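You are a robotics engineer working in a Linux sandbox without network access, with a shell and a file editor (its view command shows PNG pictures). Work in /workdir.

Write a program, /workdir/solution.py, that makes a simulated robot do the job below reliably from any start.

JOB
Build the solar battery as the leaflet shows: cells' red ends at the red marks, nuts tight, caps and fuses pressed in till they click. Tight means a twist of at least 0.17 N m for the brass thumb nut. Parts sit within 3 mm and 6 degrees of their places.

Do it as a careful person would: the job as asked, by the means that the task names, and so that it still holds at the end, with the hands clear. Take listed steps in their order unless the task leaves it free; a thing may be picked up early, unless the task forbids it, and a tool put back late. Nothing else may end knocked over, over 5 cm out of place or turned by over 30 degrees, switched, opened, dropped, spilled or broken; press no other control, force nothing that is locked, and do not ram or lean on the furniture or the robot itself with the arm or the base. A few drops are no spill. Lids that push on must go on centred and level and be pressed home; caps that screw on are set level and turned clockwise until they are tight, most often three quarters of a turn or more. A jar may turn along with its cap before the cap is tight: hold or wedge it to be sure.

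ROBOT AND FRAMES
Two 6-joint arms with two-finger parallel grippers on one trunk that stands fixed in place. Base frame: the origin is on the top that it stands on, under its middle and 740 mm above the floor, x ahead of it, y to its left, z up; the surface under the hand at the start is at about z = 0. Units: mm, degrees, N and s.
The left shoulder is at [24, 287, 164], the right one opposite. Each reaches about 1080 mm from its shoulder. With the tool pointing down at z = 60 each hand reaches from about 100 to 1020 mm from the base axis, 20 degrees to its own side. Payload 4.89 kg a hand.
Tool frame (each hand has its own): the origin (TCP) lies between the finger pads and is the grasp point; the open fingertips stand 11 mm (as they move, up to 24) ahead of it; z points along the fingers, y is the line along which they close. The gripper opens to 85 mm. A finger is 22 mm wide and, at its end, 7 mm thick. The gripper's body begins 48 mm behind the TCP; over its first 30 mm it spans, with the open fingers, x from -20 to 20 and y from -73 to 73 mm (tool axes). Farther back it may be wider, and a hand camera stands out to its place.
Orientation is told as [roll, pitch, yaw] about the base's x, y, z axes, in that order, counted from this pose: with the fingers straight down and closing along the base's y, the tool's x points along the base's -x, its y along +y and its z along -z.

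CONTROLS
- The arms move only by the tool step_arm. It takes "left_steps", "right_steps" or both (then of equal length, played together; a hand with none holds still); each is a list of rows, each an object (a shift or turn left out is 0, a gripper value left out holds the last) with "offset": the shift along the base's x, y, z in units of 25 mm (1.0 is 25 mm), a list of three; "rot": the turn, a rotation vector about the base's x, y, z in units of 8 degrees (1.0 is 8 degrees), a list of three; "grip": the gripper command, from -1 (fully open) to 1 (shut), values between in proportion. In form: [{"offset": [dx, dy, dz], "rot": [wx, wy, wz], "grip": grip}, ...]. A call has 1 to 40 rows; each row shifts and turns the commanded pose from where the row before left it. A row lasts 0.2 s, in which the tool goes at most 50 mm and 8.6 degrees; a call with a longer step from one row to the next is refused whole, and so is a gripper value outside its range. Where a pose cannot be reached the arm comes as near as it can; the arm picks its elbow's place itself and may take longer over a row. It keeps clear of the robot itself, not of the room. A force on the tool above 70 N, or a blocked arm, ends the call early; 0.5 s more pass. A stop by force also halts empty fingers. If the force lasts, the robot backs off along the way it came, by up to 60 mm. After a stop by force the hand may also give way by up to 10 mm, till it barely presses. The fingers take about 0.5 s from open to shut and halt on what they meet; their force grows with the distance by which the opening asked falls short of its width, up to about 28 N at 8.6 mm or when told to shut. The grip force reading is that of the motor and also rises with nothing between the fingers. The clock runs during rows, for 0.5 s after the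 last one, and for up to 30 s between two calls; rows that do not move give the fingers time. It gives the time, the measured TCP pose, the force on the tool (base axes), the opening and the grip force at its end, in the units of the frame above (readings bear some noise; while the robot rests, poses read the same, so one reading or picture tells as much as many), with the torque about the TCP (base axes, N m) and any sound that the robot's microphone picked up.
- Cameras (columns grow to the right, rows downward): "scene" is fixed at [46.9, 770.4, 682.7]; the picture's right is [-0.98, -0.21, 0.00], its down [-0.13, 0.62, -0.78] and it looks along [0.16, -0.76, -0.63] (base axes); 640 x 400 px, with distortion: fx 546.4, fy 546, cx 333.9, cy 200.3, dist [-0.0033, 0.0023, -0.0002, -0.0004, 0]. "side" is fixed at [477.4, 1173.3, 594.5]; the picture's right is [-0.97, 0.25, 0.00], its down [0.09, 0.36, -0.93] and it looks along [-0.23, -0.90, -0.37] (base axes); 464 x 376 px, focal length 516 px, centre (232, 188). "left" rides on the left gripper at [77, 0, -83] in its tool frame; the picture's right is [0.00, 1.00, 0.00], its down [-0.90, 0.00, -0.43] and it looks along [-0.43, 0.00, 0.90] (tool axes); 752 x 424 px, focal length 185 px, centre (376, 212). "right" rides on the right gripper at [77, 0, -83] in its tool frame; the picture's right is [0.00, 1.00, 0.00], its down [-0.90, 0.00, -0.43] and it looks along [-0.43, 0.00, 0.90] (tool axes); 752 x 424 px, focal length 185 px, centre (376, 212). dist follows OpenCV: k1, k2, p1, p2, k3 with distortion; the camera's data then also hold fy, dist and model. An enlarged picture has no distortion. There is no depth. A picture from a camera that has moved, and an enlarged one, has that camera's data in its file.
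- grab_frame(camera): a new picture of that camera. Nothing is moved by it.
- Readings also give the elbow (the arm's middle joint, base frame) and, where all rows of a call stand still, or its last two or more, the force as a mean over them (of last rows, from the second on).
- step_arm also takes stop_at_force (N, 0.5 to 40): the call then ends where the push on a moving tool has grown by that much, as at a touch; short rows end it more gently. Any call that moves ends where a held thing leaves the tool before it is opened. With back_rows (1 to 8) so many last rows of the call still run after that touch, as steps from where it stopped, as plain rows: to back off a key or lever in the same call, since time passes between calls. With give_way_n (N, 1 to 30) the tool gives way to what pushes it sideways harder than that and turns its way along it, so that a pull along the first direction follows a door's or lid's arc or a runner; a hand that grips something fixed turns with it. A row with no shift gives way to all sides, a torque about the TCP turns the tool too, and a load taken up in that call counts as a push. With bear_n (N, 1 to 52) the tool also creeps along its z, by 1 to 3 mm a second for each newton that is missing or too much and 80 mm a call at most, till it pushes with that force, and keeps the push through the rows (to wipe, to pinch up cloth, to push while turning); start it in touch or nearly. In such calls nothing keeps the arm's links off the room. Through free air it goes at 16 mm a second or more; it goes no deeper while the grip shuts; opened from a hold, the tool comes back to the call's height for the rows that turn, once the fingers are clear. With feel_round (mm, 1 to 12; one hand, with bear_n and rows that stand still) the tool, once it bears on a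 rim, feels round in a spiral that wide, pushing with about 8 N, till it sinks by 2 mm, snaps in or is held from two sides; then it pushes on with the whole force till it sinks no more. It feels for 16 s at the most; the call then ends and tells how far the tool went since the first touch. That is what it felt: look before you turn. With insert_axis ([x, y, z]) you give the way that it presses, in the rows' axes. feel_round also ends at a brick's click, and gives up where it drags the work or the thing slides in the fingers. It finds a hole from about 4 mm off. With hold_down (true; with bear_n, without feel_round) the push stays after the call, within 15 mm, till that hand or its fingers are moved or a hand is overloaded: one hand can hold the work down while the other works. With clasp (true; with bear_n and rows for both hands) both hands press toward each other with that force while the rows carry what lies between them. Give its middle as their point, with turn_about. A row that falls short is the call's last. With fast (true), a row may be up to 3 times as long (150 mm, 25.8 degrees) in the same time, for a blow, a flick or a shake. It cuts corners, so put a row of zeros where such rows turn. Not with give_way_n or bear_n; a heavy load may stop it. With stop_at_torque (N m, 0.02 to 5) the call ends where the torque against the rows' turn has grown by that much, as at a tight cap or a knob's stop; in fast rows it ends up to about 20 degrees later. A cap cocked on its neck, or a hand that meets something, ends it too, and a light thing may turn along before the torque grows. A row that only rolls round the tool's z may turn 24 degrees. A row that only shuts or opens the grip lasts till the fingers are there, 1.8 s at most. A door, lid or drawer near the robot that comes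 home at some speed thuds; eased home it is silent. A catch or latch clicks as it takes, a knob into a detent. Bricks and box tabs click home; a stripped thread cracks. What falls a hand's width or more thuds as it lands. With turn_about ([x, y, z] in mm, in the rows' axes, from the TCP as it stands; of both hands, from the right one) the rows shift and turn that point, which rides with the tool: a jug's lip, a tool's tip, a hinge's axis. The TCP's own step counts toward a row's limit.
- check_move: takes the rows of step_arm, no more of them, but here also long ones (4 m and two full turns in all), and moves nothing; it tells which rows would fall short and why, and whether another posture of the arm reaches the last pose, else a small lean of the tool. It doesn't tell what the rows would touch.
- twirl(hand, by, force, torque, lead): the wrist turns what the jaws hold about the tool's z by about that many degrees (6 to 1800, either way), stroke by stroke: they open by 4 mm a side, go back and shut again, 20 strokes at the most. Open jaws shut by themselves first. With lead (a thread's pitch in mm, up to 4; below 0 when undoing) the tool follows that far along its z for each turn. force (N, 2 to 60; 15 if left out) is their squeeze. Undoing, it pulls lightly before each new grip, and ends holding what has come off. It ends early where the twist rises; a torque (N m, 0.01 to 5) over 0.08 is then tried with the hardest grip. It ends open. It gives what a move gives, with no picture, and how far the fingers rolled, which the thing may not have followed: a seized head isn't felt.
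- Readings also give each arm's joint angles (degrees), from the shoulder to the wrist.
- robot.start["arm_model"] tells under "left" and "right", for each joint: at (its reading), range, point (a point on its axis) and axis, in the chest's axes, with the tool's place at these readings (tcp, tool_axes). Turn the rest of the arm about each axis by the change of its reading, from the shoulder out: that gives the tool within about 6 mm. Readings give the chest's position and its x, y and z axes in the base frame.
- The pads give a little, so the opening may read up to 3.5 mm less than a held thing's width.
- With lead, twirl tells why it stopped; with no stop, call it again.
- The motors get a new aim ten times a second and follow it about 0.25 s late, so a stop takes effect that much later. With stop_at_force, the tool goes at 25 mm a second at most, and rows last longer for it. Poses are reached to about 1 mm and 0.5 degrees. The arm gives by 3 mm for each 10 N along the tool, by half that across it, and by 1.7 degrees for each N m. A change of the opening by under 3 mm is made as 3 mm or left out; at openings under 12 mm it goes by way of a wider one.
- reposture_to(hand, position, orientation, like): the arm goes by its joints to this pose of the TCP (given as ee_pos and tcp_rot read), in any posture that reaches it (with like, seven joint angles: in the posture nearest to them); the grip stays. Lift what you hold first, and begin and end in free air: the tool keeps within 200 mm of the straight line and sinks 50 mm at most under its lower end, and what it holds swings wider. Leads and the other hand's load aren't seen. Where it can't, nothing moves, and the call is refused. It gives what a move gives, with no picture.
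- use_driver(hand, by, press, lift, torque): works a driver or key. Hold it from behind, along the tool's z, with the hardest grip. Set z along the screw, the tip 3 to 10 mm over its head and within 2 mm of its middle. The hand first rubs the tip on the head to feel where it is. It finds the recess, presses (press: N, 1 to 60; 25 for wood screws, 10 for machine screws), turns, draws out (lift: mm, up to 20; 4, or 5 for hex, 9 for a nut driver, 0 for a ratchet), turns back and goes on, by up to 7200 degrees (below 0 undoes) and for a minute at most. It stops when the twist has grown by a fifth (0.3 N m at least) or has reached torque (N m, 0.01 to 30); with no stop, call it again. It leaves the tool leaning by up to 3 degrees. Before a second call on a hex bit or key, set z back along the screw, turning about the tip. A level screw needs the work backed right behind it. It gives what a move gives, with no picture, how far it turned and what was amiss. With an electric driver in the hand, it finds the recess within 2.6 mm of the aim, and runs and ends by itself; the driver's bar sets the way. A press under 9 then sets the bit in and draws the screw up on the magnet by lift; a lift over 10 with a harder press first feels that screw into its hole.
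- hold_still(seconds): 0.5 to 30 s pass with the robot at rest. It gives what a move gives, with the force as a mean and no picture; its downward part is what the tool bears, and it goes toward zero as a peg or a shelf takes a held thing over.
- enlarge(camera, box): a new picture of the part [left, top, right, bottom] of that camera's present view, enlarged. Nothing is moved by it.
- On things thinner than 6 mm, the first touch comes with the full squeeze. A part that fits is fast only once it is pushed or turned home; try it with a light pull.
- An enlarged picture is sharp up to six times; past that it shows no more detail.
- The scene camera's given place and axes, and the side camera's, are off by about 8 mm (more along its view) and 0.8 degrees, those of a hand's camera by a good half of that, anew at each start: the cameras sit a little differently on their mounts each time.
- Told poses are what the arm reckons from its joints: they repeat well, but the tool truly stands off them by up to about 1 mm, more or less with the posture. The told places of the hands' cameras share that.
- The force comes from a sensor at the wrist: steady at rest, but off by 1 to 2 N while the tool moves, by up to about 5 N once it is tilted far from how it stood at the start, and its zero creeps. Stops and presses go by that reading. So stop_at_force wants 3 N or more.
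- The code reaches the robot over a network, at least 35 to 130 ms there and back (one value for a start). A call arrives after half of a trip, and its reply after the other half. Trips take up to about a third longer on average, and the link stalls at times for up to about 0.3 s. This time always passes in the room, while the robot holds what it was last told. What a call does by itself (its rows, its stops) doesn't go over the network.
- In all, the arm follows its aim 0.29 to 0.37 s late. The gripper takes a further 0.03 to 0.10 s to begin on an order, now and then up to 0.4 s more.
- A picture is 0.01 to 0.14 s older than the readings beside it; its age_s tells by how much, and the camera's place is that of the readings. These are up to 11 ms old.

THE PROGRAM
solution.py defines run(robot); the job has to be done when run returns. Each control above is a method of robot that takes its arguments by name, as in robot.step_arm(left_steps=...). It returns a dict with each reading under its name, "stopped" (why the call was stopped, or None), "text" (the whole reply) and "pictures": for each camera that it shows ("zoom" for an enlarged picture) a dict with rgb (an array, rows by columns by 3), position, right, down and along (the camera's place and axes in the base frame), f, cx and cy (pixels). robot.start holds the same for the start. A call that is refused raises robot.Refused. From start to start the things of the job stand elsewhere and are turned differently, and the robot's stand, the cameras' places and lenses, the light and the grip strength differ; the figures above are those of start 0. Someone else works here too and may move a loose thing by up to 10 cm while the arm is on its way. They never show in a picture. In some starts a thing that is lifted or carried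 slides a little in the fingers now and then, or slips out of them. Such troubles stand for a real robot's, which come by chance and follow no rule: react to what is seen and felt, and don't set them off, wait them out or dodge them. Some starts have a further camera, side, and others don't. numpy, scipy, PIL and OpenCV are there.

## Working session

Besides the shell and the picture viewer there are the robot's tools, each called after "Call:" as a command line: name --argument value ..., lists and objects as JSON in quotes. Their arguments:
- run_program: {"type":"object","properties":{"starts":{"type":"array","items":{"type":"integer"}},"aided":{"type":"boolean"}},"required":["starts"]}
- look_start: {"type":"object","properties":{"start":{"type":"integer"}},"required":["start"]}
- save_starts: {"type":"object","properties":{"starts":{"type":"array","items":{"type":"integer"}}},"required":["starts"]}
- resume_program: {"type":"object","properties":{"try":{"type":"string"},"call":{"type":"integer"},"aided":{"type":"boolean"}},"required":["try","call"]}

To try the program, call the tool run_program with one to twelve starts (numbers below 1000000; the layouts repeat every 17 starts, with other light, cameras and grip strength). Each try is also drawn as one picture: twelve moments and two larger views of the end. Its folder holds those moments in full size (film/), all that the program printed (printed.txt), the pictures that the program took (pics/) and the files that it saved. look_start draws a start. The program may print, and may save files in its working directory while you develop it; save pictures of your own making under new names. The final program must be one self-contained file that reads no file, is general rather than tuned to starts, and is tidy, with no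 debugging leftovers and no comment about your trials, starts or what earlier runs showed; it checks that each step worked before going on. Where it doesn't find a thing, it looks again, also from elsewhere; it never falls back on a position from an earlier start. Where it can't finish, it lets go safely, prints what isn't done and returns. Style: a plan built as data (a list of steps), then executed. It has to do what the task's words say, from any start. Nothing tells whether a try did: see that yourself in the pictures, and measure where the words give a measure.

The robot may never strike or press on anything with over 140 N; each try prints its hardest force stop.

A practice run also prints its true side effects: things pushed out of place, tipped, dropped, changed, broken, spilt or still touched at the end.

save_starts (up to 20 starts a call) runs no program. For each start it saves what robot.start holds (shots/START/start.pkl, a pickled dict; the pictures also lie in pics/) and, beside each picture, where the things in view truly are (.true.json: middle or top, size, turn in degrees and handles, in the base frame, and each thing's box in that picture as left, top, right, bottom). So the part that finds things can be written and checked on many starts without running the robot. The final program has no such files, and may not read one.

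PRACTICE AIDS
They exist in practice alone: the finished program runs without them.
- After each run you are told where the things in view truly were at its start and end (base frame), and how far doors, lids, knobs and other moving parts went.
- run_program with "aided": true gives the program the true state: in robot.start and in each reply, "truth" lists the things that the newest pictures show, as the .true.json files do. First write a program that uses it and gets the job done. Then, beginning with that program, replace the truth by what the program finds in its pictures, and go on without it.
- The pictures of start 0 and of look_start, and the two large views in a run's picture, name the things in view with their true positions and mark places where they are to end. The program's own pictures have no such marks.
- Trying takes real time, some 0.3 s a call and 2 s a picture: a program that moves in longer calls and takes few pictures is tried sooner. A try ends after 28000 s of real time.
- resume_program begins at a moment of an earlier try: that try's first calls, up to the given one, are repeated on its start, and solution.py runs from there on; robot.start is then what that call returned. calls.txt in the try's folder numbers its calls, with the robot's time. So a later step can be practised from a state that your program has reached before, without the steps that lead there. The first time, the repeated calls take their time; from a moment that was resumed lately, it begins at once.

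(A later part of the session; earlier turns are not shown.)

```bash
cd /workdir/dev; wc -l src/*.py; cat src/00_head.py src/10_parts.py
```

```text
    75 src/00_head.py
   207 src/10_parts.py
   190 src/20_arm.py
   608 src/30_vision.py
   423 src/40_room.py
   104 src/45_fallen.py
   222 src/50_bench.py
   337 src/60_job.py
  2166 total
"""Builds the solar battery: cells, clamp bar, busbars, thumb nuts, caps, fuses and guard.

Lengths are in mm, angles in degrees, poses are 4 x 4 matrices in the robot's base frame.
Parts are found by fitting solid models to the pictures of the two hand cameras.
"""
import contextlib
import dataclasses
import functools
import itertools
from dataclasses import dataclass

import cv2
import numpy as np
from scipy.ndimage import maximum_filter1d
from scipy.spatial.transform import Rotation

X, Y, Z = np.eye(3)
TOOL_DOWN = np.diag([-1.0, 1.0, -1.0, 1.0])


class Trouble(Exception):
    """An attempt went wrong in a way that a fresh look and another attempt may mend."""


# ---------------------------------------------------------------- geometry

def pose(position=(0, 0, 0), rotation=None):
    result = np.eye(4)
    result[:3, 3] = position
    if rotation is not None:
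        result[:3, :3] = rotation
    return result


def shift(x=0.0, y=0.0, z=0.0):
    return pose((x, y, z))


def turn(axis, degrees):
    return pose(rotation=cv2.Rodrigues(np.radians(degrees) * np.asarray(axis, float))[0])


def inverse(frame):
    return pose(-frame[:3, 3] @ frame[:3, :3], frame[:3, :3].T)


def apply(frame, points):
    return np.asarray(points, float) @ frame[:3, :3].T + frame[:3, 3]


def apply_each(frames, points):
    return points @ np.swapaxes(frames[:, :3, :3], 1, 2) + frames[:, None, :3, 3]


def moved(frame, step):
    """The frame shifted by step[:3] and turned about its own origin by the rotation vector step[3:]."""
    return pose(frame[:3, 3] + step[:3], turn(step[3:], 1)[:3, :3] @ frame[:3, :3])


def step_between(start, end):
    rotation = Rotation.from_matrix(end[:3, :3] @ start[:3, :3].T)
    return np.r_[end[:3, 3] - start[:3, 3], rotation.as_rotvec(degrees=True)]


def norm(vectors):
    return np.linalg.norm(vectors, axis=-1)


def unit(vectors):
    return vectors / np.maximum(norm(vectors), 1e-9)[..., None]


def angle_between(a, b):
    return np.degrees(np.arccos(np.clip(np.sum(unit(a) * unit(b), axis=-1), -1, 1)))

# ---------------------------------------------------------------- the parts

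@dataclass
class Solid:
    """A box, or an upright cylinder, of one colour. bevel: the radius to which its edges are rounded."""
    colour: str
    centre: np.ndarray
    half: np.ndarray
    round: bool = False
    bevel: float = 0.0

    @property
    def corners(self):
        if self.round:
            spin = np.radians(np.arange(0, 360, 30))
            outline = np.c_[np.cos(spin), np.sin(spin)]
        else:
            outline = np.array([(1, 1), (1, -1), (-1, -1), (-1, 1)])
        return self.centre + self.half * np.array([(x, y, z) for x, y in outline for z in (-1, 1)])


def box(colour, size, x=0, y=0, bottom=0, bevel=0):
    return Solid(colour, np.array([x, y, bottom + size[2] / 2]), np.array(size) / 2, False, bevel)


def disc(colour, diameter, height, x=0, y=0, bottom=0):
    return Solid(colour, np.array([x, y, bottom + height / 2]), np.array([diameter, diameter, height]) / 2, True)


@dataclass
class Pinch:
    """Two opposite faces by which a part can be held: those of this box across this axis. risk: a cost for a poor hold."""
    faces: Solid
    axis: int
    risk: float = 0.0


@dataclass(eq=False)
class Part:
    """A kind of part, upright in its own frame.

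    spots: patches of colour that give it away in a picture, each with its middle.
    symmetry: how many turns about z leave it looking the same.
    rests: the part's axes that may point up when it lies loose, the handier ones first.
    """
    name: str
    solids: list
    spots: list = ()
    symmetry: int = 1
    rests: tuple = (Z,)
    pinches: tuple = ()

    def __post_init__(self):
        self.corners = np.vstack([solid.corners for solid in self.solids])
        self.centre = (self.corners.min(0) + self.corners.max(0)) / 2
        self.radius = norm(self.corners - self.centre).max()


@dataclass(eq=False)
class Thing:
    """A part in its place. support: the share of its edges that the last pictures bore out; weight: how many they were."""
    part: Part
    pose: np.ndarray
    support: float = 0.0
    weight: float = 0.0

    @property
    def tilt(self):
        return angle_between(self.pose[:3, 2], Z)

    @property
    def rest(self):
        """The number of the part's rest that comes nearest to how it lies."""
        return np.argmax((self.pose[2, :3] @ turns_of(self.part)[:, :3, :3] @ np.transpose(self.part.rests)).max(0))

    @property
    def centre(self):
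        return apply(self.pose, self.part.centre)

    @property
    def corners(self):
        return apply(self.pose, self.part.corners)


@functools.lru_cache(None)
def turns_of(part):
    """The turns that leave the part looking the same."""
    return np.array([turn(Z, spin) for spin in np.arange(0, 360, 360 / part.symmetry)])


PAINT = 0.1
ROUND = 24


def end_block(colour, sign):
    x = 109 * sign
    return [box(colour, (42, 116, 12), x, 0, 72), box("grey", (46, 124, 36), 111 * sign, 0, 36),
            disc("brass", 18, 4, 104 * sign, 33 * sign, 84), disc("brass", 5.8, 13.3, 104 * sign, 33 * sign, 88),
            disc("any", 5, 11, 104 * sign, 0, 84), box("black", (23, 3.7, PAINT), x, -36 * sign, 84)]


def terminal(colour, sign):
    return [box(colour, (31, 32.5, 0.8), 0, 32.2 * sign, 75.2), disc("steel", 18, 3, 0, 33 * sign, 76),
            disc("any", 5.8, 11.3, 0, 33 * sign, 79)]


def busbar(colour):
    sleeve, strip = box(colour, (24, 19, 9), bottom=1, bevel=2), box("copper", (70, 18, 2.5))
    holes = [disc("any", 7.2, PAINT, x, 0, z) for x in (-26, 26) for z in (2.5, -PAINT)]
    return Part(f"{colour} busbar", [sleeve, strip, box(colour, (20, 11, PAINT), bottom=-PAINT)] + holes,
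                [(colour, (0, 0, 6)), ("copper", (23, 0, 1))], 2, (Z, Y, -Z),
                (Pinch(sleeve, 1), Pinch(box(colour, (24, 19, 10)), 2), Pinch(strip, 0)))


def cap(colour):
    body = disc(colour, 20, 17.5)
    return Part(f"{colour} cap", [body, disc("any", 7, PAINT, bottom=-PAINT)], [(colour, (0, 0, 10))], ROUND, (Z, Y, -Z),
                (Pinch(body, 0), Pinch(box(colour, (16, 16, 17.5)), 2, 1)))


def fuse(colour):
    body = box(colour, (28, 9, 22), bevel=1.7)
    blade = [box("steel", (22, 3, 7.5), bottom=-7.5), box("steel", (19, 1, 3.5), bottom=-11)]
    return Part(f"{colour} fuse", [body] + blade, [(colour, (0, 0, 11))], 2, (Y, X, Z, -Z),
                (Pinch(body, 1), Pinch(body, 0), Pinch(box(colour, (19, 4, 33), bottom=-11), 2, 6)))


BASE = Part("base", end_block("red", -1) + end_block("black", 1) + [box("grey", (268, 124, 36))]
            + [box("any", (35.2, 101.2, PAINT), x, 0, 36) for x in (-52, 0, 52)]
            + [box("red", (34, 11.4, PAINT), x, y, 36) for x, y in ((-52, -56.3), (0, 56.3), (52, -56.3))],
            [("red", (-109, 0, 84))])
CELL_CASE = box("blue", (34, 100, 75.2), bevel=2)
CELL_LABELS = box("grey", (34 + 2 * PAINT, 70, 36), bottom=29)
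CELL = Part("cell", [CELL_CASE, CELL_LABELS] + terminal("red", -1) + terminal("black", 1),
            [("red", (0, -32, 76)), ("blue", (0, 0, 38))], 1, (Z, Y, -Y, X, -X),
            (Pinch(box("blue", (34, 60, 40), bottom=36), 0), Pinch(box("blue", (34, 30, 76)), 2)))
BAR = Part("clamp bar", [box("any", (226, 18, 10 - PAINT)), box("white", (226, 18, PAINT), bottom=10 - PAINT)]
           + [disc("any", 6.6, PAINT, x, 0, 10) for x in (-104, 104)],
           [("white", (0, 0, 10))], 2, (Z,), [Pinch(box("any", (30, 18, 10), x), 1) for x in (0, -50, 50, -85, 85)])
NUT_HEAD, NUT_COLLAR = disc("brass", 23.2, 8.5, bottom=9.5), disc("brass", 13, 9.5)
NUT = Part("thumb nut", [NUT_HEAD, NUT_COLLAR] + [disc("any", 7, PAINT, bottom=z) for z in (18, -PAINT)],
           [("brass", (0, 0, 12))], ROUND, (Z, Y, -Z),
           (Pinch(NUT_HEAD, 0), Pinch(NUT_COLLAR, 0), Pinch(box("brass", (11, 11, 18)), 2, 2)))
GUARD_HANDLE = box("black", (60, 16, 19), bottom=50, bevel=2.5)
GUARD = Part("guard", [GUARD_HANDLE, box("clear", (268, 124, 50))], [("black", (0, 0, 60))], 2, (Z,),
             (Pinch(GUARD_HANDLE, 1),))
RED_BUSBAR, ORANGE_BUSBAR, BLACK_BUSBAR = busbar("red"), busbar("orange"), busbar("black")
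RED_CAP, BLACK_CAP = cap("red"), cap("black")
GREEN_FUSE, YELLOW_FUSE = fuse("green"), fuse("yellow")
FAMILIES = ((GUARD, BAR, CELL), (RED_BUSBAR, ORANGE_BUSBAR, BLACK_BUSBAR), (NUT, RED_CAP, BLACK_CAP, GREEN_FUSE, YELLOW_FUSE))


def fingertip(opening):
    """How far ahead of the TCP the fingertips stand."""
    return np.sqrt(57.5 ** 2 - (opening / 2 - 5.6) ** 2) - 33


@functools.lru_cache(None)
def gripper(opening):
    tip, gap = fingertip(opening), opening / 2
    solids = [box("any", (40, 126 + opening / 4, 36), 0, 0, -84), disc("any", 80, 70, 0, 0, -150),
              box("any", (26, 34, 46), -44, 0, -124), box("any", (50, 46, 54), 75, 0, -122)]
    for sign in (-1, 1):
        solids += [box("any", (22, 7, 37), 0, sign * (gap + 3.5), tip - 37),
                   box("any", (15, 6, 30.5), 0, sign * (gap + 10), tip - 37),
                   box("any", (28, 14, 15), 0, sign * (gap + 14), tip - 37),
                   box("any", (40, 33, 24), 0, sign * (gap + 15.5), tip - 57),
                   box("any", (40, 30, 20), 0, sign * (39 + opening / 4), -54)]
    return Part("gripper", solids)


# ---------------------------------------------------------------- the plan

@dataclass(eq=False)
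class Step:
    """A part and its seat in the base's frame.

    entry: how far above its seat the part first meets the base. let_go: the height under which it has surely gone in.
    finish: what is done to it then. aside: how far to the side the part is held, for the camera to see its seat.
    """
    label: str
    part: Part
    seat: np.ndarray
    entry: float
    let_go: float = 5.0
    finish: str = ""
    aside: float = 0.0


PLAN = [
    Step("first cell", CELL, shift(-52, 0, 9), 27),
    Step("middle cell", CELL, shift(0, 0, 9) @ turn(Z, 180), 27),
    Step("last cell", CELL, shift(52, 0, 9), 27),
    Step("clamp bar", BAR, shift(0, 0, 84), 11),
    Step("red busbar", RED_BUSBAR, shift(-78, -33, 88), 14),
    Step("first orange busbar", ORANGE_BUSBAR, shift(-26, 33, 88), 12),
    Step("second orange busbar", ORANGE_BUSBAR, shift(26, -33, 88), 12),
    Step("black busbar", BLACK_BUSBAR, shift(78, 33, 88), 14),
    *[Step(f"nut {number + 1}", NUT, shift(x, y, 90.3), 9.7, 7.2, "tighten")
      for number, (x, y) in enumerate(itertools.product((-52, 0, 52), (-33, 33)))],
    Step("red cap", RED_CAP, shift(-104, -33, 91.2), 10.8, 5, "press"),
    Step("black cap", BLACK_CAP, shift(104, 33, 91.2), 10.8, 5, "press"),
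    Step("green fuse", GREEN_FUSE, shift(-109, 36, 84), 12, 8, "press"),
    Step("yellow fuse", YELLOW_FUSE, shift(109, -36, 84), 12, 8, "press"),
    Step("guard", GUARD, shift(0, 0, 71.2), 13, 3, aside=150),
]
```

```bash
cd /workdir/dev; cat src/60_job.py
```

```text
# ---------------------------------------------------------------- doing the job

class Job(Bench):
    """Carries out the steps of the plan."""
    ATTEMPTS = 14
    TIGHT = 0.25
    LOWEST_CARRY = 30

    def __init__(self, robot):
        super().__init__(robot)
        self.held, self.floor = None, self.LOWEST_CARRY

    @property
    def clicked(self):
        """Whether a click has been heard since the last part was picked up."""
        return any(arm.clicked for arm in self.arms)

    def install(self, step):
        """Tries until the step's part sits in its seat; tells whether it does."""
        self.floor = self.LOWEST_CARRY
        for _ in range(self.ATTEMPTS):
            try:
                if self.attempt(step):
                    return True
            except Exception as trouble:
                print(f"{step.label}: {trouble}")
        return False

    def attempt(self, step):
        """Takes a part to the step's seat or, if it lies badly for that, to a better place; tells whether it is mounted."""
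        fallen = self.put_back()
        if fallen:
            self.seek(step, fallen)
        if not any(thing.part is step.part for thing in self.loose):
            self.survey()
        candidates = [thing for thing in self.loose if thing.part is step.part]
        if not candidates:
            self.inspect(Thing(step.part, shift(z=40) @ self.base.pose), self.arms[self.surveys % 2], None, self.WIDE)
            return False
        thing = max(candidates, key=lambda each: each.support - each.tilt / 300 + self.on_base(each)
                    - norm(each.centre - self.base.centre) / 700)
        self.room.mind(self.assembly + [Thing(step.part, self.seat(step))])
        rough = self.surroundings(thing).to_seat(thing, self.seat(step), self.arms)
        expected = thing.centre
        thing = self.inspect(thing, rough.arm, thing.pose @ rough.grip) if rough else self.inspect(thing)
        if norm((thing.centre - expected)[:2]) > 25 and self.table.level(expected):
            self.loose = []
            raise Trouble(f"the {thing.part.name} has been moved, and maybe its tray")
        error = self.misfit(step, thing)
        if norm(error[:2]) < 2.5 and error[2] < step.let_go and norm(error[3:]) < 6:
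            return self.complete(step, thing, rough.arm if rough else self.arms[0])
        carry = self.choose(step, thing)
        if carry is None:
            self.drag(thing)
            return False
        self.pick(thing, carry)
        if carry.staged:
            self.set_down(carry.target)
            return False
        self.insert(step, thing, carry)
        return self.complete(step, thing, carry.arm)

    def choose(self, step, thing):
        """A carry to the seat or else one to the table that leads on to the seat; None if no grip reaches the thing."""
        around, seat = self.surroundings(thing), self.seat(step)
        direct = around.to_seat(thing, seat, self.arms)
        if direct and direct.cost < 5:
            return direct
        options = [(direct.cost - 4, direct)] if direct else []
        spots = self.table.free_spots(thing, self.parts(thing), seat[:3, 3])
        as_it_lies = shift(*-thing.centre[:2], -thing.corners[:, 2].min()) @ thing.pose
        for rest in [resting(thing.part, up) for up in thing.part.rests[:2]] + [as_it_lies]:
            if rest is as_it_lies and options:
                break
            for carry in around.to_table(thing, rest, spots)[:5]:
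                placed = Thing(thing.part, carry.target)
                onward = around.to_seat(placed, seat, self.arms)
                if onward or rest is as_it_lies or placed.rest < thing.rest:
                    options.append((carry.cost / 2 + (onward.cost if onward else 20), carry))
        return min(options, key=lambda option: option[0])[1] if options else None

    def drag(self, thing):
        """Draws a thing out of a tight spot with shut fingers bearing on its top."""
        way = self.surroundings(thing).to_open(thing)
        if way is None:
            thing.support -= 0.2
            raise Trouble(f"the {thing.part.name} can't be reached")
        arm, tool, move = way
        self.travel(arm, tool, opening=0)
        self.descend(arm, shift(z=8) @ tool, 6)
        arm.lower(shift(z=-4) @ tool, 4, 1.5)
        arm.shunned.append((tool, 1.5))
        arm.bear(7, 1)
        arm.bear(7, norm(move) / 15, move)
        thing.pose = shift(*move) @ thing.pose

    def pick(self, thing, carry):
        arm = carry.arm
        self.travel(arm, thing.pose @ carry.grip, opening=carry.opening)
        tool = thing.pose @ carry.grip
        clear = 15 + thing.corners[:, 2].max() - tip_height(tool, carry.opening)
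        self.descend(arm, shift(z=clear) @ tool, 8)
        view, others = arm.picture(thing.corners), self.parts(thing)
        if hidden(inner_points(thing), arm, arm.pose, others + [view.hand]) < 0.4:
            if not fit([thing], [view], others, (2, 2, 0.2, 0.5, 0.5, 2), (2.5, 1.5), view.frame[:3, :3]):
                raise Trouble(f"the {thing.part.name} has been moved")
        tool = thing.pose @ carry.grip
        self.descend(arm, tool, 6, slack=2)
        arm.grip(0)
        slip = step_between(inverse(carry.grip), inverse(arm.pose) @ thing.pose)
        carry.grip = inverse(moved(inverse(carry.grip), slip * [1, 0, 1, 0, 1, 0]))
        if not -3.5 < arm.width - carry.width < 2.5:
            arm.shunned.append((tool, 1.5))
            arm.grip(carry.opening)
            raise Trouble(f"the jaws didn't get hold of the {thing.part.name}")
        self.held = (thing, carry, thing.pose)
        self.track_load()
        for each in self.arms:
            each.clicked = False

    def track_load(self):
        """Takes the held thing to be where the hand has it now."""
        thing, carry, _ = self.held
        thing.pose = carry.arm.pose @ inverse(carry.grip)
        carry.arm.load = apply(inverse(carry.arm.pose), edge_points(thing)[::3])

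    def descend(self, arm, tool, force, slack=0.0):
        """Goes down to a pose where nothing should be in the way."""
        if tool[2, 3] < arm.aim[2, 3] and arm.lower(tool, force, 5) and arm.pose[2, 3] - tool[2, 3] > slack:
            arm.shunned.append((tool, 1.5))
            raise Trouble(f"the {arm.name} hand met something on its way down")

    def carry_to(self, target):
        """Takes the held thing to a pose or just above it: by a low way, unless something unseen has been met on one."""
        thing, carry, _ = self.held
        arm, around, tool = carry.arm, self.surroundings(thing), target @ carry.grip
        self.track_load()
        way = around.low_way(arm, tool, self.floor, self.table.back)
        self.set_out(arm, [*way, tool])
        arrived = arm.follow(way[1:], 30, stop_at_force=10)
        self.track_load()
        if not arrived:
            self.floor = around.top
            raise Trouble(f"the {arm.name} hand met something on its way")
        if not carry.holds:
            raise Trouble(f"the {thing.part.name} slipped out")

    def release(self):
        _, carry, _ = self.held
        self.track_load()
        carry.arm.grip(carry.width + Surroundings.RELEASE)
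        self.held, carry.arm.load = None, NO_LOAD

    def set_down(self, target):
        _, carry, _ = self.held
        self.carry_to(target)
        carry.arm.lower(shift(z=12) @ target @ carry.grip, 8, 5)
        carry.arm.lower(shift(z=-3) @ target @ carry.grip, 4, 1.5)
        self.release()

    def put_back(self):
        """Empties the hand, if it can by putting what it holds back where it came from; else gives the thing that it lost."""
        if not self.held:
            return None
        thing, carry, origin = self.held
        with contextlib.suppress(Trouble):
            if carry.holds:
                return self.set_down(origin)
        with contextlib.suppress(Trouble):
            if carry.holds:
                carry.arm.lower(shift(z=-thing.corners[:, 2].min()) @ carry.arm.aim, 6, 5)
        self.release()
        return thing

    def seek(self, step, thing):
        """Looks for a fallen part in its seat and round where it fell; failing that, calls for a fresh survey."""
        fall = self.surroundings(thing).close_up(thing.centre).headroom(edge_points(thing))[0].min()
        thing.pose = shift(z=-fall) @ thing.pose
        with contextlib.suppress(Trouble):
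            if norm(self.misfit(step, thing)[:2]) < 20:
                self.check(step, thing)
        try:
            self.inspect(thing)
        except Trouble:
            self.loose = []

    def line_up(self, step, thing, carry):
        """Looks at the held part over its seat; gives the tool's pose that would seat it."""
        arm, spin = carry.arm, pose(rotation=(inverse(self.seat(step)) @ carry.target)[:3, :3])
        above = shift(z=step.entry + Surroundings.CLEARANCE + step.aside / 7)
        places = [above @ shift(*side * step.aside * (carry.target @ carry.grip)[:3, 1]) @ carry.target for side in (1, -1)]
        self.carry_to(min(places, key=lambda each: self.room.strain(arm, (each @ carry.grip)[None])[0]))
        seated = Thing(thing.part, carry.target)
        view = arm.picture(np.vstack([seated.corners, thing.corners]), 45 if thing.part.radius < 100 else 5)
        if not self.follow_base([view], thing):
            self.loose = []
            raise Trouble("the base has been moved")
        firm, slid = Thing(thing.part, thing.pose), Thing(thing.part, thing.pose)
        fit([firm], [view], self.parts(thing), (0.4, 0.2, 0.25, 0.2, 0.4, 0.2), (1.5, 1, 1), arm.pose[:3, :3])
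        fit([slid], [view], self.parts(thing), (2, 0.2, 2, 0.3, 5, 0.3), (5, 3, 1.5, 1), arm.pose[:3, :3])
        best = slid if slid.support > firm.support + 0.12 else firm
        thing.pose, thing.support = best.pose, best.support
        if best.support < LIKELY:
            raise Trouble(f"the {thing.part.name} has slid in the fingers")
        carry.grip = inverse(thing.pose) @ arm.pose
        carry.target = self.seat(step) @ spin
        if step.aside:
            self.carry_to(above @ carry.target)
        return carry.target @ carry.grip

    def insert(self, step, thing, carry):
        """Puts the held part into its seat, feeling round for it if need be, and lets go."""
        arm, weight = carry.arm, 8 if thing.part is CELL else 4
        hops = [radius * np.array([np.cos(spin), np.sin(spin)]) for radius, count in ((0, 1), (0.9, 6), (1.8, 9))
                for spin in np.linspace(0, 2 * np.pi, count, endpoint=False)]
        heights = []
        for some in (hops[:1], hops + hops[:1]):
            tool = self.line_up(step, thing, carry)
            self.descend(arm, shift(z=step.entry + 4) @ tool, 10, slack=4)
            for hop in some:
                arm.move([shift(*hop, step.entry + 4) @ tool], pace=8)
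                arm.lower(shift(*hop, -1) @ tool, weight, 1.5)
                heights.append(arm.pose[2, 3] - tool[2, 3])
                rim, touch = np.median(heights), arm.pose[:2, 3]
                if 1.5 < heights[-1] < max((step.entry + step.let_go) / 2, step.entry - 4, rim - 2.5):
                    arm.bear(15, 2, give_way_n=3)
                skid = norm(arm.pose[:2, 3] - touch)
                if arm.pose[2, 3] - tool[2, 3] + skid / 2 < step.let_go + np.clip(rim - step.entry - 0.5, 0, 3):
                    return self.release()
                arm.move([shift(z=4) @ arm.pose])
                if arm.reading("ft_force")[2] < -weight - 4:
                    return self.release()
        raise Trouble(f"the {thing.part.name} doesn't go in")

    def complete(self, step, thing, arm):
        """Tightens or presses the part as the step asks, and checks that it sits."""
        for _ in range(3):
            firm = {"tighten": self.tighten, "press": self.press}.get(step.finish, lambda *_: True)(step, thing, arm)
            error = self.check(step, thing, arm)
            if norm(error[:2]) > 2.5 or norm(error[3:]) > 10:
                break
            if firm and abs(error[2]) < 2 and norm(error[3:]) < 5:
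                self.loose.remove(thing)
                self.mounted[step] = thing
                return True
            if not step.finish:
                self.press(step, thing, arm)
        raise Trouble(f"the {thing.part.name} doesn't sit right")

    def nearest_seat(self, step, thing):
        """The step's seat, turned as the thing is if its symmetry allows."""
        spins = self.seat(step) @ turns_of(step.part)
        return spins[np.argmax(spins[:, :3, 0] @ thing.pose[:3, 0])]

    def misfit(self, step, thing):
        """The shift and turn by which the thing is off its seat."""
        return step_between(self.nearest_seat(step, thing), thing.pose) * [1, 1, 1, 1, 1, thing.part.symmetry < ROUND]

    def check(self, step, thing, arm=None):
        """Looks at a part that should be in its seat; gives how far it is from there."""
        views = self.look(thing, 45 if thing.part.radius < 100 else 5, arm)
        self.follow_base(views)
        others, seat = self.parts(thing), self.nearest_seat(step, thing)
        best = Thing(thing.part, seat)
        fit([best], views, others, (0.6, 0.6, 0.4, 0.05, 0.05, 1), (2, 1.5, 1))
        raised = [Thing(thing.part, shift(z=share * step.entry) @ seat) for share in (0.3, 0.65, 1)]
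        for each in raised:
            fit([each], views, others, (3, 3, 3, 4, 4, 4))
        best = max([best] + [each for each in raised if each.support > best.support + 0.1], key=standing)
        if best.support < (LIKELY if step.finish else SURE):
            raise Trouble(f"the {thing.part.name} isn't in its seat")
        thing.pose, thing.support = best.pose, best.support
        return self.misfit(step, thing)

    def stand_over(self, point, arm, opening, turning):
        """Brings a hand to just above a point; gives the arm and its pose with the fingertips at the point.

        turning: the hand must be upright and free to roll.
        """
        around = self.surroundings()
        tools = pokes(point, opening, (0,) if turning else (0, -15, 15))
        options = []
        for each in self.arms:
            costs = around.arm_cost(each, tools)
            rolls = each.posture(np.vstack([tools, each.aim[None]]))[0][:, 3]
            blocked = np.mean(np.isinf(costs[abs(rolls[:-1]) < 160])) * turning
            costs = costs + leans(tools) / 15 + abs(rolls[:-1] - rolls[-1]) / 200 + 2 * (each is not arm) + 20 * blocked
            options.append((costs.min(), each, tools[costs.argmin()]))
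        cost, arm, tool = min(options, key=lambda option: option[0])
        if np.isinf(cost):
            raise Trouble("no hand can get there")
        self.travel(arm, tool, opening=opening)
        if turning:
            self.make_way(arm, tools)
        return arm, tool

    def press(self, step, thing, arm):
        """Presses the part down with shut fingers; tells whether it has clicked."""
        if not self.clicked:
            arm, tool = self.stand_over(self.seat(step)[:3, 3] * [1, 1, 0] + thing.corners[:, 2].max() * Z, arm, 0, False)
            arm.lower(shift(z=-step.entry) @ tool, 5)
            for force in (30, 52) if step.finish else (15,):
                if not self.clicked:
                    arm.bear(force, 2.5)
            arm.move([shift(z=15) @ tool], pace=10)
        return self.clicked

    def tighten(self, step, thing, arm):
        """Runs the nut down its stud, with the fingertips staying above the busbar; tells whether it has come tight."""
        lowest = self.seat(step)[:3, 3] + 11.5 * Z
        spare = max(thing.corners[:, 2].max() - 6.5 - lowest[2], 0)
        arm, tool = self.stand_over(lowest, arm, 34, True)
        self.descend(arm, shift(z=spare) @ tool, 6, slack=2)
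        for _ in range(4):
            if arm.twirl(self.TIGHT, lead=float(np.clip(spare / 3, 0.1, 1))):
                return True
            spare, roll = max(spare - 2.7, 0), step_between(np.eye(4), inverse(tool) @ arm.pose)[5]
            arm.move([shift(z=spare) @ tool @ turn(Z, roll)])
        return False

    def withdraw(self):
        """Empties the hands and takes them up and away from the work."""
        with contextlib.suppress(Trouble):
            self.put_back()
        for arm in self.arms:
            if not any(arm.is_at(stand) for stand in self.room.stands[arm]):
                with contextlib.suppress(Trouble):
                    self.travel(arm, self.room.stands[arm][0], parking=True)


def run(robot):
    job = Job(robot)
    remaining = list(PLAN)
    while remaining and job.install(remaining[0]):
        remaining.pop(0)
    job.withdraw()
    print("Not done: " + ", ".join(step.label for step in remaining) if remaining else "The battery is built.")
```

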